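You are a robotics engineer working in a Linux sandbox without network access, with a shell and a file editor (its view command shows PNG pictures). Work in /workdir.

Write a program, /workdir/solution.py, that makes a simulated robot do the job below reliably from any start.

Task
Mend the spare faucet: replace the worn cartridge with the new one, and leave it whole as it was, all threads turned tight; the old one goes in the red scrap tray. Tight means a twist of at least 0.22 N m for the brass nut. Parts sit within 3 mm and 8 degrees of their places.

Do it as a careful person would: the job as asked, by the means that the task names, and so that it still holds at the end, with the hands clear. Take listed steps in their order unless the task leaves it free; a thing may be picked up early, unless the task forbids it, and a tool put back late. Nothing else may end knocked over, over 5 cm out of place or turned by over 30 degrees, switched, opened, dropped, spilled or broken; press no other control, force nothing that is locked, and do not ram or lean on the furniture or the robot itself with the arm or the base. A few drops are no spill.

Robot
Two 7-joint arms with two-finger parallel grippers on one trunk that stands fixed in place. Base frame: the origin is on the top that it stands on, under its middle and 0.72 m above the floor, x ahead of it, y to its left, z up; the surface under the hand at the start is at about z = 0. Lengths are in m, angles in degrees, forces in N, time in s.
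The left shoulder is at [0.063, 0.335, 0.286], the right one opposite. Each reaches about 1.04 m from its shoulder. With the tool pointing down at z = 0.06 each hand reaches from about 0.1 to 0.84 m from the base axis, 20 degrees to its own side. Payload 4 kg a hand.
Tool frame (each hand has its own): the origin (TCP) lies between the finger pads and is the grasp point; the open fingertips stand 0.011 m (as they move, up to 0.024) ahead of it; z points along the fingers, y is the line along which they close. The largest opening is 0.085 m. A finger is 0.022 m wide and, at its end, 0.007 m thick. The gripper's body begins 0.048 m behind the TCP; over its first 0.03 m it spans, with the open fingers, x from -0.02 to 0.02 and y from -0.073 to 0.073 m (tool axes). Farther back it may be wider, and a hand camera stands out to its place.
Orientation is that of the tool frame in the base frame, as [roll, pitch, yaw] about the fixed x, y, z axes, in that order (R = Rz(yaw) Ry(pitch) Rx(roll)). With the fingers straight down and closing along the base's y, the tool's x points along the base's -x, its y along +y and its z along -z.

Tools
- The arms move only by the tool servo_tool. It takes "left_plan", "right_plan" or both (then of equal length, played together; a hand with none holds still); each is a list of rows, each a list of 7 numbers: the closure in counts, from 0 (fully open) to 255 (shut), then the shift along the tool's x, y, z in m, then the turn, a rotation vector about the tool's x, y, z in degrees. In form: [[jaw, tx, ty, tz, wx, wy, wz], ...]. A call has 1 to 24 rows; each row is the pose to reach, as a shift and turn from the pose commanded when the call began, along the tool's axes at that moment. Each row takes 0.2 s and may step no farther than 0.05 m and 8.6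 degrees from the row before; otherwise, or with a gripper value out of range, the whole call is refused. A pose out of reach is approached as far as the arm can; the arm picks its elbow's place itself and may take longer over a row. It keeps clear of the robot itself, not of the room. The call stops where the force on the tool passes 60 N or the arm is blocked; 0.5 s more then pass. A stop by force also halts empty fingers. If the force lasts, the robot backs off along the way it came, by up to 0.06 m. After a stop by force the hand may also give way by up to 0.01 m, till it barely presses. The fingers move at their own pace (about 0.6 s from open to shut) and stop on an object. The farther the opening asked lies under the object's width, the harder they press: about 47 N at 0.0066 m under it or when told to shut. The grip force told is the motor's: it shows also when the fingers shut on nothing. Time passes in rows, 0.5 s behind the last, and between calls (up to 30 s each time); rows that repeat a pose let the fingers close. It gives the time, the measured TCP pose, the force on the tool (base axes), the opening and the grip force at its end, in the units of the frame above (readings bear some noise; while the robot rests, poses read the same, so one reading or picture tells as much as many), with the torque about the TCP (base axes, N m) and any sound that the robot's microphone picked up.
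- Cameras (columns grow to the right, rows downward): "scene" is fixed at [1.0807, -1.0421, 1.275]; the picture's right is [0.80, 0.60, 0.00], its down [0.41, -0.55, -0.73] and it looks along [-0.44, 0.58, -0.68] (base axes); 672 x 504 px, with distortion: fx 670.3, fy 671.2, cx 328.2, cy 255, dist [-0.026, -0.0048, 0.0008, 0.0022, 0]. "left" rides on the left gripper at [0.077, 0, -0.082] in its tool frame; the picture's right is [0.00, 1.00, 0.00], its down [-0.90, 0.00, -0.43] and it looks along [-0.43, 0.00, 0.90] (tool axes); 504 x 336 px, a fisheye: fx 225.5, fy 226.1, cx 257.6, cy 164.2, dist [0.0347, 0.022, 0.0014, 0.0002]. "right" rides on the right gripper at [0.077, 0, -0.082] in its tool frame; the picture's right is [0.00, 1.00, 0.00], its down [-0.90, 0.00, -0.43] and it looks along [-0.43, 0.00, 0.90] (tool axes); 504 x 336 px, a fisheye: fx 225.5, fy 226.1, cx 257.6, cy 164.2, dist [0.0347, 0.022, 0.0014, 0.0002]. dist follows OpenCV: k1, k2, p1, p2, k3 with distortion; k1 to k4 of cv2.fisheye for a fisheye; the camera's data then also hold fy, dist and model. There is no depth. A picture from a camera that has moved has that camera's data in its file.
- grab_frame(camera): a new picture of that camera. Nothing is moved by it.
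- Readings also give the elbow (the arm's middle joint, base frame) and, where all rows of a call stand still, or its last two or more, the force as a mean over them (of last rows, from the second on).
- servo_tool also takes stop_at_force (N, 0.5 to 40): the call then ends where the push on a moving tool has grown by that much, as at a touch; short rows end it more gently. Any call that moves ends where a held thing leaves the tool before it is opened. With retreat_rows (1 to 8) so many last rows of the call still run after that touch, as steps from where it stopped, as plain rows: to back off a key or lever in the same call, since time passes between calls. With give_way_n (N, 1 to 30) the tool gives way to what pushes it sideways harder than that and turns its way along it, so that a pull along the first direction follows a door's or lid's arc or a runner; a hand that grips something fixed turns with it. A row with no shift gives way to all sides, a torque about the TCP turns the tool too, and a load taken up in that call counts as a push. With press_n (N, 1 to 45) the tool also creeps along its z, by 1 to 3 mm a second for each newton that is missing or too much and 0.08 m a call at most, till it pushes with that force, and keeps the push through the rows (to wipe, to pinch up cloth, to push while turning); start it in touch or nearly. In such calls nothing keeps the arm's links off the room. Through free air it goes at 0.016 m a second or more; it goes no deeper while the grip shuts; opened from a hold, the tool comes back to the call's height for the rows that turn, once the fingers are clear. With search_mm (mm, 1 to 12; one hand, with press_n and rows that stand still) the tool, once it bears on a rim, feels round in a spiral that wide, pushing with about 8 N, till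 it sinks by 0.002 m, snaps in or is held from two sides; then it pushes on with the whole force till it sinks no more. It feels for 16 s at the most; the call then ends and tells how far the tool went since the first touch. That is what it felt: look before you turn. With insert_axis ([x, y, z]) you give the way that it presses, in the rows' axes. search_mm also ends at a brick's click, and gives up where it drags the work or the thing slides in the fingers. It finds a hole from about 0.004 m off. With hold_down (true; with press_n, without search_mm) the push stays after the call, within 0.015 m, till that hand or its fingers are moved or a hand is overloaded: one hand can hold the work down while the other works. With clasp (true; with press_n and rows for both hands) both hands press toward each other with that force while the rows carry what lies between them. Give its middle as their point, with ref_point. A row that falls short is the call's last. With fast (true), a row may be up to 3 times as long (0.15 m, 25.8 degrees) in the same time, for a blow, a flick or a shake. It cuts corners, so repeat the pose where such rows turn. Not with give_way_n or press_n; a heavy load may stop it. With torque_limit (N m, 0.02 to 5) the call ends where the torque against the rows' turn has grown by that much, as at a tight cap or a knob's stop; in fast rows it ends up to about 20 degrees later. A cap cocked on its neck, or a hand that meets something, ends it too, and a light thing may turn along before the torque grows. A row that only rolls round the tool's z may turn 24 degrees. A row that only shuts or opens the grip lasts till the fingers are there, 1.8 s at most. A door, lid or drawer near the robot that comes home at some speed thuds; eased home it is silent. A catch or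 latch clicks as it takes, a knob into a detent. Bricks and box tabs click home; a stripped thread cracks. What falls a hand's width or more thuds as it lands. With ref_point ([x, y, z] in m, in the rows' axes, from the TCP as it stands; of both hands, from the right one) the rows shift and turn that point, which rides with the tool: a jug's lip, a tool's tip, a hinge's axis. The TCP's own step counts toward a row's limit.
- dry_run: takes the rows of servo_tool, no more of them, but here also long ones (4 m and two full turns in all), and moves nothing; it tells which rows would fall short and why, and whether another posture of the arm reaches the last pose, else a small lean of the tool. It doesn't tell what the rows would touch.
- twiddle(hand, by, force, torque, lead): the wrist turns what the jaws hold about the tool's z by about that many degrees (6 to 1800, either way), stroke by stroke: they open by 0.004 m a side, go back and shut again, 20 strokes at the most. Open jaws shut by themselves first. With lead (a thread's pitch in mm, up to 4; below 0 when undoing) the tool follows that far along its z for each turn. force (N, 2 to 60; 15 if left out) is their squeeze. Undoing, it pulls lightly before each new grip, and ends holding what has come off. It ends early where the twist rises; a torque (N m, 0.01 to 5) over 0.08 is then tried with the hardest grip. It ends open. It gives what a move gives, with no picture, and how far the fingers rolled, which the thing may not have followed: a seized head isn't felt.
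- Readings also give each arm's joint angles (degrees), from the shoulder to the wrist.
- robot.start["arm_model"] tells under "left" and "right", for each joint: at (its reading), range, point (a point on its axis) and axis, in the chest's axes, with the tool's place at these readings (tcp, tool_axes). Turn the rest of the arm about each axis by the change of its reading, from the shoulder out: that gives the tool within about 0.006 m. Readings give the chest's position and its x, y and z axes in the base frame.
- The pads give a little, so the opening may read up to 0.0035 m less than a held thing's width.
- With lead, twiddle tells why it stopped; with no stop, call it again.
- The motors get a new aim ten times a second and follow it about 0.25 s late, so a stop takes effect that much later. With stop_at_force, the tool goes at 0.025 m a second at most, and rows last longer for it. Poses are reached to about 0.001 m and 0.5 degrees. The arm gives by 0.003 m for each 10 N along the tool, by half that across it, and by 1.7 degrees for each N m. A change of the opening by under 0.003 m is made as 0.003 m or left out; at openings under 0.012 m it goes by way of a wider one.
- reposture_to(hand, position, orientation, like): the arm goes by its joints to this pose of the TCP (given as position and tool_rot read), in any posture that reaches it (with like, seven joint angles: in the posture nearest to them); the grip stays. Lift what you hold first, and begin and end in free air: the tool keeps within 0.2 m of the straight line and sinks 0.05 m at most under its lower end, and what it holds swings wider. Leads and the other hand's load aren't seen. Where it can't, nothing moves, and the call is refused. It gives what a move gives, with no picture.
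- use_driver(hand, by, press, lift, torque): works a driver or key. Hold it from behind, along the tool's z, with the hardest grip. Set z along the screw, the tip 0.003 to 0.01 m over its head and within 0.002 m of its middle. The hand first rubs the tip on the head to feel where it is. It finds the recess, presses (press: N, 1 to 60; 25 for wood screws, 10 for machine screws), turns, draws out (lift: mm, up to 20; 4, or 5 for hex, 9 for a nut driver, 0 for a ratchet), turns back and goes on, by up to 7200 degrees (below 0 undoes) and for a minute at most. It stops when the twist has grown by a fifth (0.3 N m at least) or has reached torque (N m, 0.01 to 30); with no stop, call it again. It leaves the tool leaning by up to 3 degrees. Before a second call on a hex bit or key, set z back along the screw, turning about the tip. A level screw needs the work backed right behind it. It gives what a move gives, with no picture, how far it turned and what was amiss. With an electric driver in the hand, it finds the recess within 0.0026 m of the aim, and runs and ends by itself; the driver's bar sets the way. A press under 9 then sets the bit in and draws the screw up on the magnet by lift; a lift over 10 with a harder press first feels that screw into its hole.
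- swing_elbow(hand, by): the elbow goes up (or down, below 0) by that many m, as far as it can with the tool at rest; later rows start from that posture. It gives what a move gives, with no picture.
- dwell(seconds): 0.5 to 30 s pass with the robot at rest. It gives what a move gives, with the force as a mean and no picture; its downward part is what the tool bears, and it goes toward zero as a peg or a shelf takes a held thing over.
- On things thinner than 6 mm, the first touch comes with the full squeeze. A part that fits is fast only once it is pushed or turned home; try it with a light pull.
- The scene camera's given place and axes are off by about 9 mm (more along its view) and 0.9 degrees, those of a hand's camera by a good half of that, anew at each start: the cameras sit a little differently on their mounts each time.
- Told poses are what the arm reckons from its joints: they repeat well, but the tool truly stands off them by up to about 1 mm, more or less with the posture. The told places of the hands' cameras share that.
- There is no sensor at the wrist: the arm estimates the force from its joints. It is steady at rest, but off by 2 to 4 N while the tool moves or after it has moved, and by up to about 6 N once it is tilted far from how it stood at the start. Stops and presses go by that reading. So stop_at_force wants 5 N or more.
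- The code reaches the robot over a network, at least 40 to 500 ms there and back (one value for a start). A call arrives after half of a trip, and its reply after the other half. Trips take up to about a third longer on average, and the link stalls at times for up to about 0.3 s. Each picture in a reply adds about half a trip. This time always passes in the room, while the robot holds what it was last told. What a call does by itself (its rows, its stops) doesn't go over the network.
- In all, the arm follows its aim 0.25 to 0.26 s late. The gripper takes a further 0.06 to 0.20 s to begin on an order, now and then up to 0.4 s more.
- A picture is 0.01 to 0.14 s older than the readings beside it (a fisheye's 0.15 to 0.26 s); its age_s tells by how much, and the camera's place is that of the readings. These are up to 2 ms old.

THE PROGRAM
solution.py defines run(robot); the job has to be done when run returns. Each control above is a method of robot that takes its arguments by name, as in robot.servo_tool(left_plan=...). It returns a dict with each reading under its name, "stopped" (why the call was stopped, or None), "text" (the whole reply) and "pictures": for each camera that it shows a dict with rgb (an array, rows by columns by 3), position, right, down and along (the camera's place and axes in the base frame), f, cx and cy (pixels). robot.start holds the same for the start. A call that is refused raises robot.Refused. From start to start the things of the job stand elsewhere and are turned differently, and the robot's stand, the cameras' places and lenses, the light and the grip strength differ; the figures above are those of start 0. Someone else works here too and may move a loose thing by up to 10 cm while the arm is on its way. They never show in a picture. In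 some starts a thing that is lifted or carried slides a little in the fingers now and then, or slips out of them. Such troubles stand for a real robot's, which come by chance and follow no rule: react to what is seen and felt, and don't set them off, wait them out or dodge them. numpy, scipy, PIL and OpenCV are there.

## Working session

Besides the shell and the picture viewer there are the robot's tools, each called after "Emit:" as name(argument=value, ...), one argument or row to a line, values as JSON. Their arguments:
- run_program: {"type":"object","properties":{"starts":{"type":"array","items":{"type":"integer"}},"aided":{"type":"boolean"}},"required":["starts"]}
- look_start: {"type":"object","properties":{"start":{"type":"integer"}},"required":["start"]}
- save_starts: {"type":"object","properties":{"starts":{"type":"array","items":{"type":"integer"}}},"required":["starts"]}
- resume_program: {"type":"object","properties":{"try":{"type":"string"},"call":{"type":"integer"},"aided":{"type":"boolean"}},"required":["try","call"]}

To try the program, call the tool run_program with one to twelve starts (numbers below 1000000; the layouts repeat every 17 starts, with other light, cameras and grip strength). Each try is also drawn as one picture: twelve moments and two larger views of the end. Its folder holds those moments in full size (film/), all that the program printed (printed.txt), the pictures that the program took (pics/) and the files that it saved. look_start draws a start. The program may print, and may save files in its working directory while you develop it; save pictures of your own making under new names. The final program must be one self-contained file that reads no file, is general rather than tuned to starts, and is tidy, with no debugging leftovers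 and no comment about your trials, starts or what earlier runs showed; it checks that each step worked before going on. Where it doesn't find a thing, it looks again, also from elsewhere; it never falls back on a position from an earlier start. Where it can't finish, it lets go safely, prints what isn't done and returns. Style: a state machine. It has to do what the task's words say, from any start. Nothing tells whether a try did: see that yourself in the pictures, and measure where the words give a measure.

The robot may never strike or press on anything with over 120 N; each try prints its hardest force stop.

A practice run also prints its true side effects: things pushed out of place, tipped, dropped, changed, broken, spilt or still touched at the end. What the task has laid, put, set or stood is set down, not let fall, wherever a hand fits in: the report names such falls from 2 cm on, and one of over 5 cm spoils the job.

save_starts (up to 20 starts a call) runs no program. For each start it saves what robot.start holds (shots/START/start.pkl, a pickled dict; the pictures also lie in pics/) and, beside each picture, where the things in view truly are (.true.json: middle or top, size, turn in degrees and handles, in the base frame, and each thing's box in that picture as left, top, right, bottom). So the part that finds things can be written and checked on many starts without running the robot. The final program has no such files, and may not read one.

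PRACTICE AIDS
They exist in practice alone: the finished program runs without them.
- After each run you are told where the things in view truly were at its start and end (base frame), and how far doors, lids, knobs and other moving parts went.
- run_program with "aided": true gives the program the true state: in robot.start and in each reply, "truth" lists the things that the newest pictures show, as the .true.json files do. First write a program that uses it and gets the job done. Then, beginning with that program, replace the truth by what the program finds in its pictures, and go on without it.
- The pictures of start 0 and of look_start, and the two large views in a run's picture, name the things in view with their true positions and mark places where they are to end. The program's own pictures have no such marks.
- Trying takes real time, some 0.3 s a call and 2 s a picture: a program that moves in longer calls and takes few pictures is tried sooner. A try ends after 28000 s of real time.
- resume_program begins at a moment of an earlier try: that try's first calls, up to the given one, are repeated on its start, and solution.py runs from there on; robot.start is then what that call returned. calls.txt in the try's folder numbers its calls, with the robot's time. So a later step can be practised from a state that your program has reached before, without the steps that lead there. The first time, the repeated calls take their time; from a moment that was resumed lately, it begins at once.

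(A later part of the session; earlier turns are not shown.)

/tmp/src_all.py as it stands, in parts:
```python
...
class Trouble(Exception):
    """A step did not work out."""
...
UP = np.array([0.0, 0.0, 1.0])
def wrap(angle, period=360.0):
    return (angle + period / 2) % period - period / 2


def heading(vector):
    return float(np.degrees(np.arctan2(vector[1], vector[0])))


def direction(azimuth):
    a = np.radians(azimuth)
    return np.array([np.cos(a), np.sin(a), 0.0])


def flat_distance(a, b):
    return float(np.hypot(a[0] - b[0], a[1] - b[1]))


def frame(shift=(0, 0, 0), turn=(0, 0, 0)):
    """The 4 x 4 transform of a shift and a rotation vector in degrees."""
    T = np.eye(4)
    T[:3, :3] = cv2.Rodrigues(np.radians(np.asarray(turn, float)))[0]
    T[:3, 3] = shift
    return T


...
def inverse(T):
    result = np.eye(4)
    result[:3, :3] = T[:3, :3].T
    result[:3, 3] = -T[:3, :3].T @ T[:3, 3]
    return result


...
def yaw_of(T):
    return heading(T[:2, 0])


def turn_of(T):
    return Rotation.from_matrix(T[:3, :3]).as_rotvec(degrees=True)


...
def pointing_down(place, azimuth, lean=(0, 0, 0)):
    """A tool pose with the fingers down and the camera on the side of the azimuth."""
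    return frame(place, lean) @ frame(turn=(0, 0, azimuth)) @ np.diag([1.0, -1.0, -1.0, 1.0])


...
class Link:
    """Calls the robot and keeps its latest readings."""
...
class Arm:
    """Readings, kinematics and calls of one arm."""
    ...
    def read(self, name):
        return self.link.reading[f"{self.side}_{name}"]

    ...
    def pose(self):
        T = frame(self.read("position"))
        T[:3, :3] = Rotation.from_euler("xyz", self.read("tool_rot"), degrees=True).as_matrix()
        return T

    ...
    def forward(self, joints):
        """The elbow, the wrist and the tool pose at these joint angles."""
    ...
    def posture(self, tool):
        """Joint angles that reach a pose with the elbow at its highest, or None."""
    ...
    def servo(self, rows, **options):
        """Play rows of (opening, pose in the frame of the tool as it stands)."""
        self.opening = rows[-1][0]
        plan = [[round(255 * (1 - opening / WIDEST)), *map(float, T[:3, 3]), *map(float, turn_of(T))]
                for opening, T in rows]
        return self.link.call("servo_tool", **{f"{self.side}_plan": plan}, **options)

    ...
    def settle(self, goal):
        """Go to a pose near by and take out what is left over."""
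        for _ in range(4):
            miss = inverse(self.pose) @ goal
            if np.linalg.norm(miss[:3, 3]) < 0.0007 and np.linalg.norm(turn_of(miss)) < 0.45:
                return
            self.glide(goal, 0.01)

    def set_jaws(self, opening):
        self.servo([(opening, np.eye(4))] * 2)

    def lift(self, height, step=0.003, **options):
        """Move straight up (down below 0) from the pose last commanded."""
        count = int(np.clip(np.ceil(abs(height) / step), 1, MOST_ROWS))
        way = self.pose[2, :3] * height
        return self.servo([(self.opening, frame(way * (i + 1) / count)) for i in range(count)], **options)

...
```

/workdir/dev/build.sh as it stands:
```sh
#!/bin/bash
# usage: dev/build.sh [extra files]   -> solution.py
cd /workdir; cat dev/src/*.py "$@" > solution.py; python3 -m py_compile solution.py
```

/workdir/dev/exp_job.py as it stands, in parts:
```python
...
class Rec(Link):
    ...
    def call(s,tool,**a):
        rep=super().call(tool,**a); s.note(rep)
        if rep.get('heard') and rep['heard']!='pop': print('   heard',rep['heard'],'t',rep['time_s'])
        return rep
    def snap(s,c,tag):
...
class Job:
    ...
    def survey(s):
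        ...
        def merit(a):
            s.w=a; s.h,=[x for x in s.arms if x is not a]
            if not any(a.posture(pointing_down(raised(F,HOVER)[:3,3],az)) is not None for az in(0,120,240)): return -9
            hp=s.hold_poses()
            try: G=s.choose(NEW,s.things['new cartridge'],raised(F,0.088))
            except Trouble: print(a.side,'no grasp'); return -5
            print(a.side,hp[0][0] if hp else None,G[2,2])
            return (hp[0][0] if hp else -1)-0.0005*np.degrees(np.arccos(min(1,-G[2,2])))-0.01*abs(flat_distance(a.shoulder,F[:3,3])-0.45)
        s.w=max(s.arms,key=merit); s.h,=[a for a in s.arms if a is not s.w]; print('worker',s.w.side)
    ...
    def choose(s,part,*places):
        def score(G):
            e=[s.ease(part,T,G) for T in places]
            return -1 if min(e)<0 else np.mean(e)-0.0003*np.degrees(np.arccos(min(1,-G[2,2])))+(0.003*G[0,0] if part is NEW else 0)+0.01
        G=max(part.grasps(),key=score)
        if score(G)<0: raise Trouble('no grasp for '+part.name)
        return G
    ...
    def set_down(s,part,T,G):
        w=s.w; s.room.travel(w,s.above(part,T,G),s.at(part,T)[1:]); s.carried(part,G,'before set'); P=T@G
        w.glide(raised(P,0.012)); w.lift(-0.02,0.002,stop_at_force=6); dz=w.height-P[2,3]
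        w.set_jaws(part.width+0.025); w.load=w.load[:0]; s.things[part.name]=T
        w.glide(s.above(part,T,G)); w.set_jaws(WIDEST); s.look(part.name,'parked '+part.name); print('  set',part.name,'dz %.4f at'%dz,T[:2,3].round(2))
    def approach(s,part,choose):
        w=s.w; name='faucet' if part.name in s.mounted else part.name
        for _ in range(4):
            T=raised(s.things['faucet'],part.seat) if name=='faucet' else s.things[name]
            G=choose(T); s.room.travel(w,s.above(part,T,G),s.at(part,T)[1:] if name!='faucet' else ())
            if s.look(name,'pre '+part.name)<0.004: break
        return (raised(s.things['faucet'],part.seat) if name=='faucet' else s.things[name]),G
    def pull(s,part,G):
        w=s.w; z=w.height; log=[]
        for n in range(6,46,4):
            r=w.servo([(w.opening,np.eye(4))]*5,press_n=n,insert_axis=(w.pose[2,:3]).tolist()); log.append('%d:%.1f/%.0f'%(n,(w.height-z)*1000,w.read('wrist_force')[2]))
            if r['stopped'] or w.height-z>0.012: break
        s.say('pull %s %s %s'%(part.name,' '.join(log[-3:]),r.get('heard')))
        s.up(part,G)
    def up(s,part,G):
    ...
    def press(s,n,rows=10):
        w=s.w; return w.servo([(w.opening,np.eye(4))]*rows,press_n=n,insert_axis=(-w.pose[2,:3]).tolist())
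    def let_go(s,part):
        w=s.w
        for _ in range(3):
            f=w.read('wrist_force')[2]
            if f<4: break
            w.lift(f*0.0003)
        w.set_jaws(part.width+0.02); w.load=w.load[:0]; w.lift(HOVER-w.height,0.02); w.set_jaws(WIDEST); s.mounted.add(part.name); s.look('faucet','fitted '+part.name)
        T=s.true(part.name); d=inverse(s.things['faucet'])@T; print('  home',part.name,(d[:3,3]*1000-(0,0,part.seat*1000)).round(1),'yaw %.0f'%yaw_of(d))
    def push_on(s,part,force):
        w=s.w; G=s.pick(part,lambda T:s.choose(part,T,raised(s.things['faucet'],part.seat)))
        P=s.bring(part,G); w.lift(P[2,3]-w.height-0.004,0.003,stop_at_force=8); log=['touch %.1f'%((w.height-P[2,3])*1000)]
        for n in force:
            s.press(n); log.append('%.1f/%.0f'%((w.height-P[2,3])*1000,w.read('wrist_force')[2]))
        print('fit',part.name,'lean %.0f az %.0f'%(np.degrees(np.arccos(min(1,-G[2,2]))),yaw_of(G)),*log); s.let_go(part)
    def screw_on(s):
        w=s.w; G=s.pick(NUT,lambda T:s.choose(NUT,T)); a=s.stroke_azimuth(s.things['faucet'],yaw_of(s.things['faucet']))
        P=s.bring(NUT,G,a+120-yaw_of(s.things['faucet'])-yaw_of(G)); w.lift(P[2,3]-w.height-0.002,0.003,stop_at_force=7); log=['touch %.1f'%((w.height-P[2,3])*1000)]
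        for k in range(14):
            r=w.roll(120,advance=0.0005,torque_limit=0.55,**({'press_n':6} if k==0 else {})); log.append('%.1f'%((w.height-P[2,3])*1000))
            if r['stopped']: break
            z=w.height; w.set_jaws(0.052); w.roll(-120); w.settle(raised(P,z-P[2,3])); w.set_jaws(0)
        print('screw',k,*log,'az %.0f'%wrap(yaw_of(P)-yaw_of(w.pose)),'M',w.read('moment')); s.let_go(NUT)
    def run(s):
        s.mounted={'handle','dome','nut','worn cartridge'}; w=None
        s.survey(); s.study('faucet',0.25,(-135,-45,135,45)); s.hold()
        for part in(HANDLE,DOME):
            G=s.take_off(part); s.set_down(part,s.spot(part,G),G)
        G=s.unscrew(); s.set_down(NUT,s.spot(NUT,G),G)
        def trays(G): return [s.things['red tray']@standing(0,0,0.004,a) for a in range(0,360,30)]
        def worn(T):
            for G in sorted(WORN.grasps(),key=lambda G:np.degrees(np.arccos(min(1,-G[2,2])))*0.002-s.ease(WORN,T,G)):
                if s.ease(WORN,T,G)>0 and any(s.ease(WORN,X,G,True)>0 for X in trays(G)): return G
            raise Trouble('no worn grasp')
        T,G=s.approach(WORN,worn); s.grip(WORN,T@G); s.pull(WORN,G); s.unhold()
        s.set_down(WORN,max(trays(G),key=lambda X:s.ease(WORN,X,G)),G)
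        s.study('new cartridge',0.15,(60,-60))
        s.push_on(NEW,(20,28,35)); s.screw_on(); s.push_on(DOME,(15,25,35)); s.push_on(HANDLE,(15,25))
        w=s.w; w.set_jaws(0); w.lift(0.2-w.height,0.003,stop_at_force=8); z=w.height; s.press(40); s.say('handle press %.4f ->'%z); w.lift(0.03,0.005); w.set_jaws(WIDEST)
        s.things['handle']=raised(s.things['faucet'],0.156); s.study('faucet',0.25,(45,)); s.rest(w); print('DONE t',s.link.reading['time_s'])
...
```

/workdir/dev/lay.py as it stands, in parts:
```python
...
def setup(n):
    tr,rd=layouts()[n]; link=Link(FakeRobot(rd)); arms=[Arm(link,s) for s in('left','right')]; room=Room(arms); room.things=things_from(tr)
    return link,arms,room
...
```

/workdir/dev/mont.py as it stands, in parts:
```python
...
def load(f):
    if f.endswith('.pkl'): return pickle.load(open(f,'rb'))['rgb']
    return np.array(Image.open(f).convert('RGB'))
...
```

Emit:
run_program(
  starts=[119,120,123],
  aided=true,
)

```text
start 119: the program ran to its end; ended at 293 s after 150 calls; force stops 0; side effects: fct body is still touched; picture: runs/029_start119/film.png
truly, at the start (base frame, m): spare faucet body middle [0.559, -0.135, 0.066], turned -25.0 degrees; new cartridge middle [0.165, -0.122, 0.045], turned 6.0 degrees; chrome dome middle [0.576, -0.098, 0.143], turned -25.0 degrees; chrome handle middle [0.561, -0.13, 0.173], turned -25.0 degrees; fct scrap top [0.343, -0.167, 0.004], turned 87.0 degrees; faucet leaflet middle [0.364, 0.235, 0.133], turned -20.0 degrees; red scrap tray middle [0.343, -0.167, 0.018], turned 87.0 degrees
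truly, at the end (base frame, m): spare faucet body middle [0.561, -0.134, 0.066], turned -26.0 degrees; new cartridge middle [0.165, -0.122, 0.045], turned 6.0 degrees; brass nut middle [0.37, 0.062, 0.011], turned 64.0 degrees; chrome dome middle [0.65, 0.191, 0.011], turned 91.0 degrees; chrome handle middle [0.66, 0.063, 0.017], turned 38.0 degrees; worn cartridge middle [0.58, -0.098, 0.129], turned -26.0 degrees; fct scrap top [0.343, -0.167, 0.004], turned 87.0 degrees; faucet leaflet middle [0.364, 0.235, 0.133], turned -20.0 degrees; red scrap tray middle [0.343, -0.167, 0.018], turned 87.0 degrees; white spares tray middle [0.164, -0.123, 0.006], turned 6.0 degrees
truly, parts that move: first nail slides from 0 (shut) to 17 (open) mm: 0 at the start, 0 to 0 on the way, 0 at the end
left 0.0155 -1.0
right 0.017 -0.9945218953682733
worker left
hold a 105 tilt 54 gap 0.007 touch 0.0496 -> 0.0490 F [-11.  -6.  39.]
pull handle 14:0.0/-12 18:0.1/-13 22:0.4/0 None z 0.1787 F [-1.  2.  0.] w 0.0419  hand): the arm was blocked; the commanded pose 
  set handle dz 0.0008 at [0.64 0.09]
pull dome 6:0.0/-7 10:16.0/-0 pop z 0.1713 F [ 1.  1. -0.] w 0.0504 
  set dome dz 0.0005 at [0.65 0.19]
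unscrew 9 0.1/-5 0.0/-6 0.0/-6 3.3/-1
  set nut dz -0.0002 at [0.37 0.06]
TROUBLE the left arm has no free way

start 120: the program ran to its end; ended at 704 s after 340 calls; force stops 0; side effects: none; picture: runs/029_start120/film.png
truly, at the start (base frame, m): spare faucet body middle [0.253, -0.237, 0.066], turned -57.0 degrees; new cartridge middle [0.18, 0.22, 0.045], turned -94.0 degrees; chrome dome middle [0.286, -0.215, 0.143], turned -57.0 degrees; chrome handle middle [0.257, -0.234, 0.173], turned -57.0 degrees; fct scrap top [0.158, 0.052, 0.004], turned -23.0 degrees; faucet leaflet middle [0.549, -0.047, 0.133], turned -78.0 degrees
truly, at the end (base frame, m): spare faucet body middle [0.253, -0.239, 0.066], turned -57.0 degrees; new cartridge middle [0.287, -0.218, 0.129], turned -57.0 degrees; chrome dome middle [0.286, -0.217, 0.144], turned -57.0 degrees; chrome handle middle [0.257, -0.237, 0.173], turned -57.0 degrees; worn cartridge middle [0.159, 0.052, 0.045], turned -24.0 degrees; fct scrap top [0.158, 0.052, 0.004], turned -23.0 degrees
left 0.01625 -0.9510565162951535
right 0.0185 -1.0
worker right
hold a 30 tilt 54 gap 0.020 touch 0.0489 -> 0.0487 F [-1. 11. 38.]
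pull handle 14:0.0/-14 18:0.0/-18 22:21.4/-1 pop z 0.2000 F [-1.  0. -1.] w 0.0422 
  set handle dz 0.0006 at [ 0.42 -0.3 ]
pull dome 6:0.0/-6 10:0.0/-10 14:17.0/0 pop z 0.1716 F [-1. -1.  0.] w 0.0496 
  set dome dz -0.0001 at [ 0.49 -0.36]
unscrew 10 0.0/-13 0.0/-12 0.2/-13 3.6/-1
  set nut dz 0.0003 at [ 0.42 -0.45]
pull worn cartridge 6:1.3/-6 10:5.8/-7 14:13.1/-7 None z 0.1712 F [ 1. -0. -7.] w 0.0241 
  set worn cartridge dz -0.0000 at [0.16 0.05]
  skip look new cartridge 60
fit new cartridge lean 0 az 30 touch 22.0 6.7/12 -0.2/29 -0.3/35
  home new cartridge [0.5 0.8 0. ] yaw -1
screw 8 touch 4.9 4.3 3.6 3.1 3.3 2.6 2.3 1.9 1.6 1.1 az 119 M [0.43, -0.03, -0.12]
  home nut [-0.5 -0.3  0. ] yaw -119
   heard snap t 635.5
fit dome lean 0 az -180 touch 1.5 1.5/15 0.2/24 -2.7/35
  home dome [-0.5 -0.3  1. ] yaw -0
fit handle lean 0 az 110 touch 0.5 0.4/14 0.2/24
  home handle [ 0.5 -0.1  1. ] yaw -0
   heard snap t 693.5
handle press 0.2076 -> z 0.2064 F [-8. -4. 38.] w 0.0000 
DONE t 703.4

start 123: the program ran to its end; ended at 664 s after 327 calls; force stops 0; side effects: none; picture: runs/029_start123/film.png
truly, at the start (base frame, m): spare faucet body middle [0.249, 0.138, 0.066], turned -107.0 degrees; new cartridge middle [0.735, 0.121, 0.045], turned -159.0 degrees; chrome dome middle [0.288, 0.126, 0.143], turned -107.0 degrees; chrome handle middle [0.254, 0.137, 0.173], turned -107.0 degrees; fct scrap top [0.471, 0.165, 0.004], turned -90.0 degrees; faucet leaflet middle [0.441, -0.201, 0.133], turned 170.0 degrees; red scrap tray middle [0.471, 0.165, 0.018], turned -90.0 degrees
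truly, at the end (base frame, m): spare faucet body middle [0.25, 0.14, 0.066], turned -107.0 degrees; chrome dome middle [0.289, 0.128, 0.143], turned -107.0 degrees; chrome handle middle [0.256, 0.138, 0.173], turned -106.0 degrees; worn cartridge middle [0.471, 0.163, 0.045], turned -90.0 degrees; fct scrap top [0.471, 0.165, 0.004], turned -90.0 degrees; pine drawer box middle [0.27, -0.77, 0.179], turned 180.0 degrees
left 0.019192301514470034 -1.0
right no grasp
worker left
hold a -15 tilt 54 gap 0.020 touch 0.0495 -> 0.0493 F [ -4. -12.  39.]
pull handle 10:0.0/-10 14:0.0/-13 18:21.7/-1 pop z 0.2004 F [-1.  0. -1.] w 0.0420 
  set handle dz 0.0009 at [0.33 0.27]
pull dome 6:7.3/0 10:27.5/1 None z 0.1826 F [-1. -0.  1.] w 0.0504 
  set dome dz 0.0004 at [ 0.17 -0.08]
unscrew 9 0.1/-10 0.1/-8 0.0/-9 3.8/0
  set nut dz 0.0006 at [0.43 0.31]
pull worn cartridge 10:0.4/-9 14:4.0/-11 18:14.8/-10 None z 0.1733 F [ -0.  -1. -10.] w 0.0240 
  set worn cartridge dz 0.0007 at [0.47 0.16]
fit new cartridge lean 0 az 0 touch 24.0 2.9/10 1.1/27 1.0/34
  home new cartridge [0.3 0.1 0. ] yaw 1
screw 9 touch 4.0 3.5 3.1 2.6 1.8 1.9 1.5 1.6 0.9 0.4 0.1 az 7 M [0.05, -0.35, -0.98]
  home nut [0.1 0.8 0. ] yaw -67
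   heard snap t 590.3
fit dome lean 0 az -60 touch 1.8 0.6/14 -1.9/25 -2.0/35
  home dome [0.1 0.8 0. ] yaw 0
   heard snap t 637.0
fit handle lean 0 az 70 touch 0.8 0.5/14 -0.8/24
  home handle [-0.5  1.8  0. ] yaw 1
handle press 0.2067 -> z 0.2066 F [-8.  6. 39.] w 0.0000 
DONE t 664.2
```

```bash
cd /workdir; sed -n 70,95p runs/029_start119/calls.txt | tr '\n' ';'; python3 - <<'E'
import pickle
for r in pickle.load(open('/workdir/runs/029_start119/recs.pkl','rb')):
    if 'nut' in r['tag'] or 'handle' in r['tag']: print(r['tag'],r['reading']['time_s'],r['reading']['left_joint angles'])
E
```

```text
70 159.9 s reposture_to;71 162.0 s reposture_to;72 162.1 s grab_frame;73 163.9 s servo_tool;74 166.4 s servo_tool;75 167.9 s servo_tool;76 169.8 s servo_tool;77 171.2 s servo_tool;78 171.3 s grab_frame;79 173.7 s reposture_to;80 176.4 s reposture_to;81 176.5 s grab_frame;82 177.7 s servo_tool;83 179.1 s servo_tool;84 181.2 s servo_tool;85 182.6 s servo_tool;86 185.2 s servo_tool;87 186.1 s servo_tool;88 187.1 s servo_tool;89 188.2 s servo_tool;90 190.8 s servo_tool;91 192.2 s servo_tool;92 194.9 s servo_tool;93 195.8 s servo_tool;94 196.8 s servo_tool;95 197.9 s servo_tool;pre handle 94.4 [39.2, 58.5, -1.9, 27.0, 1.7, 94.7, 74.9]
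held handle lifted 112.5 [39.1, 59.9, -2.5, 24.3, 2.0, 96.7, 74.8]
held handle before set 118.2 [22.4, 54.3, 0.1, 60.0, -0.1, 65.7, 30.6]
parked handle 126.7 [21.9, 54.4, -0.6, 60.0, 0.1, 65.8, 30.7]
pre nut 176.4 [39.0, 58.1, -2.2, 27.8, 1.9, 94.1, 45.0]
held nut lifted 276.4 [42.0, 58.3, 11.4, 27.3, -9.5, 95.0, -71.7]
held nut before set 283.9 [42.3, 29.4, 2.2, 110.1, -2.1, 40.5, -162.1]
parked nut 292.6 [48.4, 29.5, 10.1, 110.4, -7.3, 40.7, -157.8]
```

```bash
cd /workdir; cat > /tmp/x.py <<'E'


def run(robot):
    st=dict(robot.start); st.setdefault('arm_model',{s:{'point':[[0.063,y,0],[0,0,0]],'range':[[-180,180]]*7} for s,y in(('left',.335),('right',-.335))})
    robot.start.update(st); link=Link(robot); w=Arm(link,'left'); w.opening=0
    def say(t): print(t,'t',link.reading['time_s'],'z',w.height,'F',w.read('wrist_force'),'w',w.width,'H',link.reading['right_wrist_force'],(link.reading['stopped'] or '')[:200])
    say('start')
    for k in range(6): w.lift(0.003); say('up3')
    w.set_jaws(0.05); w.settle(frame((0,0,0.158-w.height))@w.pose); w.set_jaws(0); say('regrip')
    w.servo([(0,frame((0,0,-0.015)))]*2); say('jump15')
    w.set_jaws(0.05); w.settle(frame((0,0,0.158-w.height))@w.pose); w.set_jaws(0); say('regrip')
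    w.lift(0.03,0.004,stop_at_force=22); say('stop22')
    w.set_jaws(0.05); w.settle(frame((0,0,0.158-w.height))@w.pose); w.set_jaws(0); say('regrip')
    for n in(10,15,20,25):
        w.servo([(0,np.eye(4))]*5,press_n=n,insert_axis=(0,0,-1)); say('press%d'%n)
    w.set_jaws(0.05); w.settle(frame((0,0,0.158-w.height))@w.pose); w.set_jaws(0); say('regrip')
    for k in range(5): w.lift(-0.004); say('down4')
E
dev/build.sh /tmp/x.py
```

```text
(no output)
```

Emit:
resume_program(
  try="029_start119",
  call=85,
  aided=true,
)

```text
start 119: the program ran to its end; ended at 223 s after 31 calls; force stops 0; side effects: fct body is still touched; fct nut is still touched; picture: runs/030_start119/film.png
truly, at the start (base frame, m): spare faucet body middle [0.559, -0.135, 0.066], turned -25.0 degrees; new cartridge middle [0.165, -0.122, 0.045], turned 6.0 degrees; chrome dome middle [0.576, -0.098, 0.143], turned -25.0 degrees; chrome handle middle [0.561, -0.13, 0.173], turned -25.0 degrees; fct scrap top [0.343, -0.167, 0.004], turned 87.0 degrees; faucet leaflet middle [0.364, 0.235, 0.133], turned -20.0 degrees; red scrap tray middle [0.343, -0.167, 0.018], turned 87.0 degrees
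truly, at the end (base frame, m): spare faucet body middle [0.561, -0.134, 0.066], turned -26.0 degrees; new cartridge middle [0.165, -0.122, 0.045], turned 6.0 degrees; brass nut middle [0.578, -0.098, 0.135], turned -25.0 degrees; chrome dome middle [0.65, 0.191, 0.011], turned 91.0 degrees; chrome handle middle [0.66, 0.063, 0.017], turned 38.0 degrees; worn cartridge middle [0.579, -0.098, 0.129], turned -26.0 degrees; fct scrap top [0.343, -0.167, 0.004], turned 87.0 degrees; red scrap tray middle [0.343, -0.167, 0.018], turned 87.0 degrees; faucet leaflet middle [0.364, 0.235, 0.133], turned -20.0 degrees; white spares tray middle [0.164, -0.123, 0.006], turned 6.0 degrees
truly, parts that move: first nail slides from 0 (shut) to 17 (open) mm: 0 at the start, 0 to 0 on the way, 0 at the end
start t 182.6 z 0.1584 F [1.9, 0.8, 1.6] w 0.0356 H [-6.3, -3.6, 36.5] 
up3 t 183.4 z 0.1584 F [2.7, -0.9, -2.2] w 0.0356 H [-6.5, -3.9, 36.6] 
up3 t 184.1 z 0.1584 F [4.1, -1.8, -8.9] w 0.0356 H [-6.4, -4.1, 36.9] 
up3 t 184.9 z 0.1584 F [4.6, -2.7, -10.7] w 0.0356 H [-5.8, -3.6, 36.2] 
up3 t 185.7 z 0.1584 F [7.4, -4.5, -14.2] w 0.0356 H [-5.6, -3.4, 36.3] 
up3 t 186.4 z 0.1585 F [6.6, -4.2, -14.9] w 0.0356 H [-6.0, -3.3, 36.8] 
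up3 t 187.2 z 0.1585 F [6.4, -4.0, -13.0] w 0.0356 H [-5.9, -3.4, 36.3] 
regrip t 193.1 z 0.1579 F [2.5, -1.7, 0.9] w 0.0356 H [-6.3, -3.9, 36.6] 
jump15 t 194.0 z 0.1579 F [6.5, -5.3, -15.9] w 0.0356 H [-6.3, -3.7, 36.9] 
regrip t 197.0 z 0.1579 F [1.9, -1.5, 0.6] w 0.0356 H [-5.9, -3.8, 36.3] 
stop22 t 199.6 z 0.1581 F [0.9, -1.0, 1.8] w 0.0356 H [-6.1, -3.6, 36.6] stopped in row 8 (left hand): the arm was blocked; the commanded pose is now the measured one
regrip t 202.3 z 0.158 F [0.8, -1.2, 2.4] w 0.0356 H [-5.7, -3.9, 36.1] 
press10 t 203.9 z 0.1581 F [3.1, -3.1, -12.3] w 0.0356 H [-5.8, -3.9, 36.5] 
press15 t 205.4 z 0.1581 F [3.0, -2.4, -11.5] w 0.0356 H [-5.8, -4.0, 36.7] 
press20 t 207.5 z 0.1582 F [0.8, -0.1, 0.5] w 0.0356 H [-5.6, -3.4, 36.0] stopped in row 5 (left hand): the arm was blocked; the commanded pose is now the measured one
press25 t 209.1 z 0.1582 F [3.1, -2.4, -10.9] w 0.0356 H [-5.7, -3.4, 36.3] 
regrip t 218.0 z 0.1583 F [-2.3, -0.9, 0.1] w 0.0356 H [-5.1, -3.4, 36.0] 
down4 t 219.0 z 0.1583 F [-3.2, -0.3, 6.8] w 0.0356 H [-4.9, -3.5, 35.6] 
down4 t 219.9 z 0.1583 F [-5.5, 1.7, 10.2] w 0.0356 H [-4.7, -3.5, 35.3] 
down4 t 220.9 z 0.1583 F [-6.3, 2.4, 16.0] w 0.0356 H [-5.3, -3.9, 35.7] 
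down4 t 221.9 z 0.1583 F [-7.0, 3.6, 18.5] w 0.0356 H [-5.6, -4.0, 36.0] 
down4 t 222.9 z 0.1582 F [-8.9, 4.9, 24.9] w 0.0356 H [-5.6, -4.2, 35.8]
```

```bash
cd /workdir; cat > /tmp/c.py <<'E'
import sys; sys.path.insert(0,'/workdir/dev')
from lay import *
def cap(arm,P):
    j=arm.posture(P)
    if j is None: return 0,0
    e,w,t=arm.forward(j); s=arm.shoulder; tp=t[:3,3]; r=direction(j[0])
    G=9.81*((2.33*(s+0.51*(e-s))+1.61*(e+0.5*(w-e))+2.28*(w+0.46*(tp-w)))-6.22*s)@r
    h=np.linalg.norm((tp-w)[:2])
    return (36-G)/((tp-s)@r), (9-2.28*9.81*0.46*h)/max(h,1e-3)
for n in (3,5,8,10,12,0):
    link,arms,room=setup(n); F=room.things['faucet']
    for w in arms:
        line='%d %s d %.2f beta %4.0f:'%(n,w.side,flat_distance(w.shoulder,F[:3,3]),wrap(heading(w.shoulder-F[:3,3])-yaw_of(F)+90))
        for lean in(0,20,35,50,65):
            c=[(min(cap(w,pointing_down(F[:3,3]+(0,0,0.175),yaw_of(F)+a+k,sg*lean*direction(yaw_of(F)+a+k+90)))),a) for a in(-110,-90,-70,50,70,90,110,130) for k,sg in((0,1),(180,-1))]
            b=max(min(cap(w,pointing_down(F[:3,3]+(0,0,0.175),a,lean*direction(a+90)))) for a in range(0,360,15))
            line+='  %d: %.0f@%d (%.0f)'%(lean,*max(c),b)
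        print(line)
E
python3 /tmp/c.py
```

```text
3 left d 0.69 beta  -95:  0: 11@130 (11)  20: 15@130 (16)  35: 17@130 (19)  50: 19@130 (21)  65: 19@130 (22)
3 right d 0.66 beta  -36:  0: 14@-70 (14)  20: 19@-110 (19)  35: 22@-110 (22)  50: 24@-110 (24)  65: 22@-90 (22)
5 left d 0.73 beta -158:  0: 0@130 (0)  20: 14@110 (14)  35: 17@110 (16)  50: 18@110 (18)  65: 19@130 (19)
5 right d 0.66 beta -101:  0: 14@110 (14)  20: 18@130 (19)  35: 20@130 (22)  50: 22@130 (24)  65: 22@130 (22)
8 left d 0.64 beta -126:  0: 16@130 (16)  20: 21@130 (21)  35: 24@130 (24)  50: 26@130 (26)  65: 22@110 (22)
8 right d 0.65 beta  -65:  0: 15@130 (15)  20: 19@-110 (20)  35: 21@-110 (24)  50: 23@-110 (25)  65: 22@-110 (22)
10 left d 0.77 beta -112:  0: 0@130 (0)  20: 10@130 (10)  35: 12@130 (13)  50: 14@130 (15)  65: 15@130 (16)
10 right d 0.68 beta  -58:  0: 12@130 (12)  20: 16@-110 (17)  35: 19@-110 (21)  50: 21@-110 (22)  65: 21@-110 (22)
12 left d 0.73 beta -126:  0: 0@130 (0)  20: 13@130 (13)  35: 16@130 (16)  50: 18@130 (18)  65: 19@130 (19)
12 right d 0.67 beta  -70:  0: 13@130 (13)  20: 17@-110 (18)  35: 19@-110 (22)  50: 20@-110 (24)  65: 21@-110 (22)
0 left d 0.67 beta -105:  0: 13@130 (13)  20: 17@130 (18)  35: 20@130 (21)  50: 22@130 (23)  65: 22@130 (22)
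0 right d 0.57 beta  -41:  0: 24@130 (24)  20: 30@-110 (30)  35: 33@-110 (33)  50: 28@-110 (28)  65: 22@-70 (22)
```

```bash
cd /workdir; cat > /tmp/x.py <<'E'


def run(robot):
    st=dict(robot.start); st.setdefault('arm_model',{s:{'point':[[0.063,y,0],[0,0,0]],'range':[[-180,180]]*7} for s,y in(('left',.335),('right',-.335))})
    robot.start.update(st); link=Link(robot); w=Arm(link,'left'); w.opening=0; P=w.pose; inw=direction(heading(w.shoulder-P[:3,3])); side=np.cross(UP,inw)
    print('closing axis . inward',P[:3,1]@inw,w.joints)
    def say(t):
        F=np.array(w.read('wrist_force')); M=np.array(w.read('moment')); d=P[:3,:3]@(inverse(P)@w.pose)[:3,3]
        print(t,'Fz %.1f Fr %.1f M %.2f'%(-F[2],-F@inw,M@side),'d',(d*1000).round(1),'turn',turn_of(inverse(P)@w.pose).round(1),'w',w.width,(link.reading['stopped'] or '')[:60])
    for up,i,pitch in((0.02,0,0),(0.03,0,0),(0.045,0,0),(0.02,0.01,0),(0.03,0.02,0),(0.02,-0.008,0),(0.02,0,4),(0.02,0,-4)):
        w.servo([(0,frame(P[:3,:3].T@(up*UP+i*inw),P[:3,:3].T@(pitch*side)))]); say('up %.3f in %.3f pitch %d'%(up,i,pitch))
        if not link.reading['stopped']: w.servo([(0,inverse(frame(P[:3,:3].T@(up*UP+i*inw),P[:3,:3].T@(pitch*side))))])
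        w.set_jaws(0.05); w.settle(P); w.set_jaws(0)
E
dev/build.sh /tmp/x.py
```

```text
(no output)
```

Emit:
resume_program(
  try="029_start119",
  call=85,
  aided=true,
)

```text
start 119: the program ran to its end; ended at 233 s after 40 calls; force stops 0; side effects: fct body is still touched; fct nut is still touched; picture: runs/031_start119/film.png
truly, at the start (base frame, m): spare faucet body middle [0.559, -0.135, 0.066], turned -25.0 degrees; new cartridge middle [0.165, -0.122, 0.045], turned 6.0 degrees; chrome dome middle [0.576, -0.098, 0.143], turned -25.0 degrees; chrome handle middle [0.561, -0.13, 0.173], turned -25.0 degrees; fct scrap top [0.343, -0.167, 0.004], turned 87.0 degrees; faucet leaflet middle [0.364, 0.235, 0.133], turned -20.0 degrees; red scrap tray middle [0.343, -0.167, 0.018], turned 87.0 degrees
truly, at the end (base frame, m): spare faucet body middle [0.561, -0.134, 0.066], turned -25.0 degrees; new cartridge middle [0.165, -0.122, 0.045], turned 6.0 degrees; brass nut middle [0.578, -0.097, 0.135], turned -25.0 degrees; chrome dome middle [0.65, 0.191, 0.011], turned 91.0 degrees; chrome handle middle [0.66, 0.063, 0.017], turned 38.0 degrees; worn cartridge middle [0.579, -0.098, 0.129], turned -25.0 degrees; fct scrap top [0.343, -0.167, 0.004], turned 87.0 degrees; red scrap tray middle [0.343, -0.167, 0.018], turned 87.0 degrees; faucet leaflet middle [0.364, 0.235, 0.133], turned -20.0 degrees; white spares tray middle [0.164, -0.123, 0.006], turned 6.0 degrees
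closing axis . inward 0.7123706756038003 [-38.6  58.9  -2.6  37.9   2.1  83.4  44.7]
up 0.020 in 0.000 pitch 0 Fz 15.9 Fr 10.0 M 0.50 d [0. 0. 0.] turn [-0.1 -0.2 -0. ] w 0.0356 
up 0.030 in 0.000 pitch 0 Fz 17.2 Fr 14.1 M 0.53 d [ 0.1 -0.1  0.5] turn [-0.3 -0.6 -0. ] w 0.0356 
up 0.045 in 0.000 pitch 0 Fz 0.5 Fr 1.5 M -0.30 d [ 0.4 -0.1  0.7] turn [-0.8 -1.3  0.1] w 0.0356 stopped in row 1 (left hand): the arm was blocked; the comma
up 0.020 in 0.010 pitch 0 Fz 20.9 Fr 21.5 M 0.54 d [-4.4  2.5  2.8] turn [0.6 0.6 0.2] w 0.0356 
up 0.030 in 0.020 pitch 0 Fz 20.4 Fr 23.9 M 0.35 d [-13.7   6.1  10.1] turn [0.6 0.6 0.3] w 0.036 
up 0.020 in -0.008 pitch 0 Fz 9.6 Fr -12.2 M 0.11 d [ 0.5 -0.2  0.2] turn [-0.8 -1.6 -0. ] w 0.0356 
up 0.020 in 0.000 pitch 4 Fz 16.6 Fr 11.3 M -0.34 d [-0.3  0.9  0.9] turn [ 1.2  1.9 -0.1] w 0.0356 
up 0.020 in 0.000 pitch -4 Fz 14.1 Fr 6.9 M 0.74 d [ 1.  -1.7  0.1] turn [-2.2 -3.4  0.1] w 0.0356
```

```bash
cd /workdir; python3 - <<'E'
p='dev/exp_job.py'; s=open(p).read()
s=s.replace("            print(a.side,hp[0][0] if hp else None,G[2,2])\n","").replace("print(a.side,'no grasp'); ","")
s=s.replace("-0.01*abs(flat_distance(a.shoulder,F[:3,3])-0.45)","-0.1*max(0,flat_distance(a.shoulder,F[:3,3])-0.5)")
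s=s.replace("for n in range(6,46,4):","for n in range(6,46,2):")
s=s.replace("""        s.say('pull %s %s %s'%(part.name,' '.join(log[-3:]),r.get('heard')))
""","""        print('pull',part.name,*log[-2:],r.get('heard'),(r['stopped'] or '')[25:55])
        if r['stopped']:
            r=w.servo([(0,frame(w.pose[2,:3]*0.03))]); s.say('  tug %s'%r.get('heard'))
            if w.height-z<0.012: raise Trouble('stuck')
""")
s=s.replace("; print('  set',part.name,'dz %.4f at'%dz,T[:2,3].round(2))","\n        if abs(dz)>0.002: print('  set',part.name,'dz %.4f'%dz)")
s=s.replace("; print('  home',part.name,(d[:3,3]*1000-(0,0,part.seat*1000)).round(1),'yaw %.0f'%yaw_of(d))","\n        if np.abs(d[:3,3]-(0,0,part.seat)).max()>0.0016: print('  home',part.name,(d[:3,3]*1000-(0,0,part.seat*1000)).round(1),'yaw %.0f'%yaw_of(d))")
s=s.replace("print('screw',k,*log,","print('screw',k,log[0],log[-1],")
s=s.replace("        if rep.get('heard') and rep['heard']!='pop': print('   heard',rep['heard'],'t',rep['time_s'])\n","        if rep.get('heard') and rep['heard'] not in('pop','snap'): print('   heard',rep['heard'],'t',rep['time_s'])\n")
s=s.replace("s.press(n); log.append('%.1f/%.0f'%((w.height-P[2,3])*1000,w.read('wrist_force')[2]))","r=s.press(n); log.append('%.1f/%.0f%s'%((w.height-P[2,3])*1000,w.read('wrist_force')[2],r.get('heard') or ''))")
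s=s.replace("s.press(40); s.say('handle press %.4f ->'%z)","r=s.press(40); print('handle press %.4f -> %.4f'%(z,w.height),r.get('heard'))")
s=s.replace("G=choose(T); s.room.travel","G=choose(T); s.room.travel")
open(p,'w').write(s)
E
dev/build.sh dev/exp_job.py
```

```text
(no output)
```

Emit:
run_program(
  starts=[136,138,139,141,142,143,144,145],
  aided=true,
)

```text
start 136: the program ran to its end; ended at 191 s after 77 calls; force stops 0; side effects: fct body is still touched; picture: runs/032_start136/film.png
truly, at the start (base frame, m): spare faucet body middle [0.559, -0.135, 0.066], turned -25.0 degrees; new cartridge middle [0.165, -0.122, 0.045], turned 6.0 degrees; chrome dome middle [0.576, -0.098, 0.143], turned -25.0 degrees; chrome handle middle [0.561, -0.13, 0.173], turned -25.0 degrees; fct scrap top [0.343, -0.167, 0.004], turned 87.0 degrees; faucet leaflet middle [0.364, 0.235, 0.133], turned -20.0 degrees; red scrap tray middle [0.343, -0.167, 0.018], turned 87.0 degrees
truly, at the end (base frame, m): spare faucet body middle [0.56, -0.136, 0.066], turned -25.0 degrees; new cartridge middle [0.165, -0.122, 0.045], turned 6.0 degrees; brass nut middle [0.578, -0.1, 0.135], turned -25.0 degrees; chrome dome middle [0.381, -0.019, 0.011], turned -5.0 degrees; chrome handle middle [0.456, -0.314, 0.017], turned -45.0 degrees; worn cartridge middle [0.579, -0.1, 0.129], turned -25.0 degrees; fct scrap top [0.343, -0.167, 0.004], turned 87.0 degrees; red scrap tray middle [0.343, -0.167, 0.018], turned 87.0 degrees; faucet leaflet middle [0.364, 0.235, 0.133], turned -20.0 degrees; white spares tray middle [0.164, -0.123, 0.006], turned 6.0 degrees
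truly, parts that move: first nail slides from 0 (shut) to 17 (open) mm: 0 at the start, 0 to 0 on the way, 0 at the end
worker right
hold a 60 tilt 54 gap 0.021 touch 0.0493 -> 0.0491 F [-11.  10.  38.]
pull handle 16:0.0/-15 18:23.5/-2 pop 
   SLID handle before set [0.2 0.  6.9] w 0.0422 t 137.5 True
  set handle dz 0.0023
pull dome 10:0.1/-11 12:12.6/-0 pop 
TROUBLE the right arm has no free way

start 138: the program ran to its end; ended at 632 s after 327 calls; force stops 0; side effects: none; picture: runs/032_start138/film.png
truly, at the start (base frame, m): spare faucet body middle [0.208, -0.155, 0.066], turned -86.0 degrees; new cartridge middle [0.171, 0.217, 0.045], turned -104.0 degrees; chrome dome middle [0.248, -0.153, 0.143], turned -86.0 degrees; chrome handle middle [0.212, -0.155, 0.173], turned -86.0 degrees; fct scrap top [0.136, 0.059, 0.004], turned -85.0 degrees; faucet leaflet middle [0.494, 0.084, 0.133], turned -105.0 degrees
truly, at the end (base frame, m): spare faucet body middle [0.208, -0.157, 0.066], turned -86.0 degrees; new cartridge middle [0.249, -0.156, 0.129], turned -86.0 degrees; chrome dome middle [0.248, -0.155, 0.144], turned -86.0 degrees; chrome handle middle [0.213, -0.157, 0.173], turned -87.0 degrees; worn cartridge middle [0.138, 0.058, 0.045], turned -31.0 degrees; fct scrap top [0.136, 0.059, 0.004], turned -85.0 degrees
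worker right
hold a 60 tilt 54 gap 0.021 touch 0.0493 -> 0.0489 F [-2. 10. 39.]
pull handle 24:0.0/-25 26:18.9/-3 pop 
   SLID handle before set [ 0.4 -0.4  6. ] w 0.042 t 144.9 True
pull dome 6:4.4/-1 8:13.7/0 None 
unscrew 9 0.0/-14 0.0/-10 0.0/-14 4.1/-2
pull worn cartridge 20:11.9/-15 22:24.8/-13 None 
   SLID worn cartridge lifted [-1.3  0.5  5.9] w 0.0241 t 346.8 True
   SLID worn cartridge before set [-0.8  0.7  5.6] w 0.0235 t 362.6 True
  set worn cartridge dz 0.0053
  skip look new cartridge 60
fit new cartridge lean 0 az 30 touch 29.5 14.2/12 0.2/26 0.1/34
screw 8 touch 4.9 0.8 az 119 M [-0.59, -0.47, 0.01]
fit dome lean 0 az 90 touch 1.6 1.3/15 -0.4/24snap -2.8/34
fit handle lean 0 az -110 touch 10.6 0.7/15 0.6/26
handle press 0.2073 -> 0.2061 snap
DONE t 632.0

start 139: the program ran to its end; ended at 183 s after 83 calls; force stops 0; side effects: fct body is still touched; picture: runs/032_start139/film.png
truly, at the start (base frame, m): spare faucet body middle [0.631, -0.067, 0.066], turned -27.0 degrees; new cartridge middle [0.226, -0.117, 0.045], turned -6.0 degrees; chrome dome middle [0.649, -0.031, 0.143], turned -27.0 degrees; chrome handle middle [0.633, -0.063, 0.173], turned -27.0 degrees; fct scrap top [0.408, -0.14, 0.004], turned 99.0 degrees; faucet leaflet middle [0.461, 0.246, 0.133], turned 5.0 degrees; red scrap tray middle [0.408, -0.14, 0.018], turned 99.0 degrees; white spares tray middle [0.224, -0.117, 0.006], turned -6.0 degrees
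truly, at the end (base frame, m): spare faucet body middle [0.632, -0.068, 0.066], turned -27.0 degrees; new cartridge middle [0.226, -0.117, 0.045], turned -6.0 degrees; brass nut middle [0.651, -0.033, 0.135], turned -27.0 degrees; chrome dome middle [0.39, 0.03, 0.011], turned -6.0 degrees; chrome handle middle [0.552, -0.255, 0.017], turned 4.0 degrees; worn cartridge middle [0.652, -0.033, 0.129], turned -27.0 degrees; fct scrap top [0.408, -0.14, 0.004], turned 99.0 degrees; red scrap tray middle [0.408, -0.14, 0.018], turned 99.0 degrees; faucet leaflet middle [0.461, 0.246, 0.133], turned 5.0 degrees; white spares tray middle [0.224, -0.117, 0.006], turned -6.0 degrees
truly, parts that move: first nail slides from 0 (shut) to 17 (open) mm: 0 at the start, 0 to 0 on the way, 0 at the end
worker right
hold a 75 tilt 54 gap 0.021 touch 0.0491 -> 0.0488 F [-14.  12.  38.]
pull handle 18:0.0/-17 20:29.2/-0 pop 
pull dome 16:0.1/-16 18:12.1/0 pop 
TROUBLE the right arm has no free way

start 141: the program ran to its end; ended at 138 s after 50 calls; force stops 0; side effects: fct body is still touched; picture: runs/032_start141/film.png
truly, at the start (base frame, m): spare faucet body middle [0.692, -0.097, 0.066], turned 35.0 degrees; new cartridge middle [0.232, -0.127, 0.045], turned -3.0 degrees; chrome dome middle [0.669, -0.064, 0.143], turned 35.0 degrees; chrome handle middle [0.689, -0.093, 0.173], turned 35.0 degrees; fct scrap top [0.411, -0.035, 0.004], turned 170.0 degrees; faucet leaflet middle [0.489, 0.236, 0.133], turned -1.0 degrees
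truly, at the end (base frame, m): spare faucet body middle [0.693, -0.098, 0.066], turned 35.0 degrees; new cartridge middle [0.232, -0.127, 0.045], turned -3.0 degrees; brass nut middle [0.67, -0.065, 0.135], turned 35.0 degrees; chrome dome middle [0.67, -0.065, 0.143], turned 35.0 degrees; chrome handle middle [0.541, -0.184, 0.014], turned -140.0 degrees; worn cartridge middle [0.671, -0.064, 0.129], turned 35.0 degrees; fct scrap top [0.411, -0.035, 0.004], turned 170.0 degrees; red scrap tray middle [0.411, -0.035, 0.018], turned 170.0 degrees; faucet leaflet middle [0.489, 0.236, 0.133], turned -1.0 degrees; white spares tray middle [0.23, -0.127, 0.006], turned -3.0 degrees
worker right
hold a 15 tilt 54 gap 0.020 touch 0.0496 -> 0.0491 F [-15.  14.  39.]
pull handle 14:0.0/-14 16:19.4/-1 pop 
   heard thud t 137.8
TROUBLE the right arm was stopped: stopped (right hand): the held thing left the tool; the commanded pose is now the measured one

start 142: the program ran to its end; ended at 698 s after 332 calls; force stops 0; side effects: none; picture: runs/032_start142/film.png
truly, at the start (base frame, m): spare faucet body middle [0.227, -0.124, 0.066], turned -137.0 degrees; new cartridge middle [0.189, 0.321, 0.045], turned -78.0 degrees; chrome dome middle [0.254, -0.153, 0.143], turned -137.0 degrees; chrome handle middle [0.23, -0.127, 0.173], turned -137.0 degrees; fct scrap top [0.155, 0.144, 0.004], turned -36.0 degrees; faucet leaflet middle [0.547, -0.01, 0.133], turned -76.0 degrees; red scrap tray middle [0.155, 0.144, 0.018], turned -36.0 degrees
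truly, at the end (base frame, m): spare faucet body middle [0.227, -0.126, 0.066], turned -137.0 degrees; new cartridge middle [0.254, -0.156, 0.129], turned -137.0 degrees; chrome dome middle [0.254, -0.155, 0.143], turned -137.0 degrees; chrome handle middle [0.231, -0.129, 0.173], turned -137.0 degrees; worn cartridge middle [0.155, 0.145, 0.045], turned -36.0 degrees; fct scrap top [0.155, 0.144, 0.004], turned -36.0 degrees
worker right
hold a 105 tilt 54 gap 0.020 touch 0.0502 -> 0.0500 F [-1.  7. 38.]
pull handle 16:0.0/-16 18:13.6/-0 pop 
pull dome 6:7.8/-0 8:20.1/-2 None 
unscrew 9 0.0/-9 0.0/-8 0.0/-11 3.8/-0
pull worn cartridge 16:2.7/-14 18:12.6/2 None 
   SLID worn cartridge lifted [-0.4 -0.   9.5] w 0.0241 t 365.5 True
   SLID worn cartridge before set [-0.9 -0.6  9.1] w 0.0241 t 384.7 True
  set worn cartridge dz 0.0088
  skip look new cartridge 60
  skip look new cartridge -60
fit new cartridge lean 12 az 30 touch 27.6 9.4/12 0.2/27 -0.3/34
screw 9 touch 5.5 0.8 az 7 M [-0.02, -0.18, -1.0]
fit dome lean 0 az -180 touch 1.4 1.1/14 0.1/25snap -2.7/37
fit handle lean 0 az -70 touch 0.9 0.6/15 -0.4/24snap
handle press 0.2065 -> 0.2064 None
DONE t 698.2

start 143: the program ran to its end; ended at 652 s after 343 calls; force stops 0; side effects: none; picture: runs/032_start143/film.png
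truly, at the start (base frame, m): spare faucet body middle [0.334, 0.098, 0.066], turned 166.0 degrees; new cartridge middle [0.752, 0.124, 0.045], turned 159.0 degrees; chrome dome middle [0.325, 0.059, 0.143], turned 166.0 degrees; chrome handle middle [0.333, 0.094, 0.173], turned 166.0 degrees; fct scrap top [0.552, 0.144, 0.004], turned -33.0 degrees; faucet leaflet middle [0.552, -0.198, 0.133], turned 176.0 degrees; red scrap tray middle [0.552, 0.144, 0.018], turned -33.0 degrees
truly, at the end (base frame, m): spare faucet body middle [0.335, 0.1, 0.066], turned 166.0 degrees; chrome dome middle [0.325, 0.061, 0.143], turned 166.0 degrees; chrome handle middle [0.334, 0.095, 0.173], turned 166.0 degrees; worn cartridge middle [0.553, 0.146, 0.045], turned 27.0 degrees; fct scrap top [0.552, 0.144, 0.004], turned -32.0 degrees; pine drawer box middle [0.27, -0.77, 0.179], turned 180.0 degrees
worker left
hold a 75 tilt 54 gap 0.020 touch 0.0485 -> 0.0483 F [-5. -9. 38.]
pull handle 14:8.7/-1 16:27.6/-2 None 
pull dome 6:7.6/-1 8:20.4/-1 None 
unscrew 9 0.0/-12 0.0/-10 0.0/-11 4.0/-1
pull worn cartridge 16:4.9/-14 18:12.4/-8 None 
fit new cartridge lean 6 az 30 touch 31.3 20.3/15 2.3/27 2.2/34
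screw 9 touch 4.6 1.9 az 11 M [-0.21, 0.67, -1.19]
fit dome lean 0 az -90 touch 1.7 1.4/14 0.6/23snap -2.6/34
fit handle lean 0 az 90 touch 0.8 0.6/14 0.0/24snap
handle press 0.2069 -> 0.2066 None
DONE t 651.8

start 144: the program ran to its end; ended at 117 s after 45 calls; force stops 0; side effects: fct body is still touched; fct lever is still touched; picture: runs/032_start144/film.png
truly, at the start (base frame, m): spare faucet body middle [0.617, -0.032, 0.066], turned 6.0 degrees; new cartridge middle [0.204, -0.12, 0.045], turned -2.0 degrees; chrome dome middle [0.613, 0.008, 0.143], turned 6.0 degrees; chrome handle middle [0.617, -0.027, 0.173], turned 6.0 degrees; fct scrap top [0.338, -0.174, 0.004], turned -91.0 degrees; faucet leaflet middle [0.484, 0.227, 0.133], turned -3.0 degrees; red scrap tray middle [0.338, -0.174, 0.018], turned -91.0 degrees; white spares tray middle [0.202, -0.12, 0.006], turned -2.0 degrees
truly, at the end (base frame, m): spare faucet body middle [0.617, -0.031, 0.066], turned 6.0 degrees; new cartridge middle [0.204, -0.12, 0.045], turned -2.0 degrees; chrome dome middle [0.613, 0.008, 0.143], turned 6.0 degrees; chrome handle middle [0.616, -0.027, 0.216], turned 6.0 degrees; worn cartridge middle [0.614, 0.008, 0.129], turned 6.0 degrees; fct scrap top [0.338, -0.174, 0.004], turned -91.0 degrees; faucet leaflet middle [0.484, 0.227, 0.133], turned -3.0 degrees; red scrap tray middle [0.338, -0.174, 0.018], turned -91.0 degrees; white spares tray middle [0.202, -0.12, 0.006], turned -2.0 degrees
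truly, parts that move: first nail slides from 0 (shut) to 17 (open) mm: 0 at the start, 0 to 0 on the way, 0 at the end
worker left
hold a 75 tilt 54 gap 0.021 touch 0.0495 -> 0.0493 F [-12.  -8.  36.]
pull handle 14:11.5/0 16:42.4/-1 None 
TROUBLE no spot

start 145: the program ran to its end; ended at 694 s after 353 calls; force stops 0; side effects: none; picture: runs/032_start145/film.png
truly, at the start (base frame, m): spare faucet body middle [0.266, -0.196, 0.066], turned -67.0 degrees; new cartridge middle [0.186, 0.199, 0.045], turned -120.0 degrees; chrome dome middle [0.303, -0.18, 0.143], turned -67.0 degrees; chrome handle middle [0.27, -0.194, 0.173], turned -67.0 degrees; fct scrap top [0.186, 0.023, 0.004], turned -161.0 degrees; faucet leaflet middle [0.565, -0.052, 0.133], turned -96.0 degrees
truly, at the end (base frame, m): spare faucet body middle [0.266, -0.198, 0.066], turned -67.0 degrees; new cartridge middle [0.304, -0.183, 0.129], turned -67.0 degrees; chrome dome middle [0.303, -0.182, 0.143], turned -67.0 degrees; chrome handle middle [0.272, -0.196, 0.173], turned -67.0 degrees; worn cartridge middle [0.185, 0.024, 0.045], turned -162.0 degrees; fct scrap top [0.186, 0.023, 0.004], turned -161.0 degrees
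worker right
hold a 30 tilt 54 gap 0.021 touch 0.0487 -> 0.0485 F [-1. 11. 39.]
pull handle 16:0.0/-17 18:14.8/-0 pop 
pull dome 10:0.0/-10 12:20.0/-0 pop 
unscrew 9 0.1/-10 0.0/-10 0.0/-8 4.0/-1
pull worn cartridge 16:6.5/-13 18:14.2/-13 None 
fit new cartridge lean 0 az -30 touch 28.8 16.3/15 0.4/28 0.4/33
screw 9 touch 4.8 0.9 az 6 M [-0.01, -0.12, -0.9]
fit dome lean 0 az -180 touch 1.3 0.0/16snap 0.0/23 -2.8/33
fit handle lean 0 az 90 touch 0.8 0.5/14 -0.4/25snap
handle press 0.2065 -> 0.2062 None
DONE t 694.3
```

```bash
cd /workdir; tail -5 runs/032_start141/calls.txt; python3 -c "
from PIL import Image
im=Image.open('runs/032_start141/film.png'); im.crop((0,400,1280,1000)).save('/tmp/a.png')"
```

```text
46 132.2 s servo_tool
47 133.7 s servo_tool
48 135.3 s servo_tool
49 135.3 s grab_frame
50 137.8 s reposture_to
```

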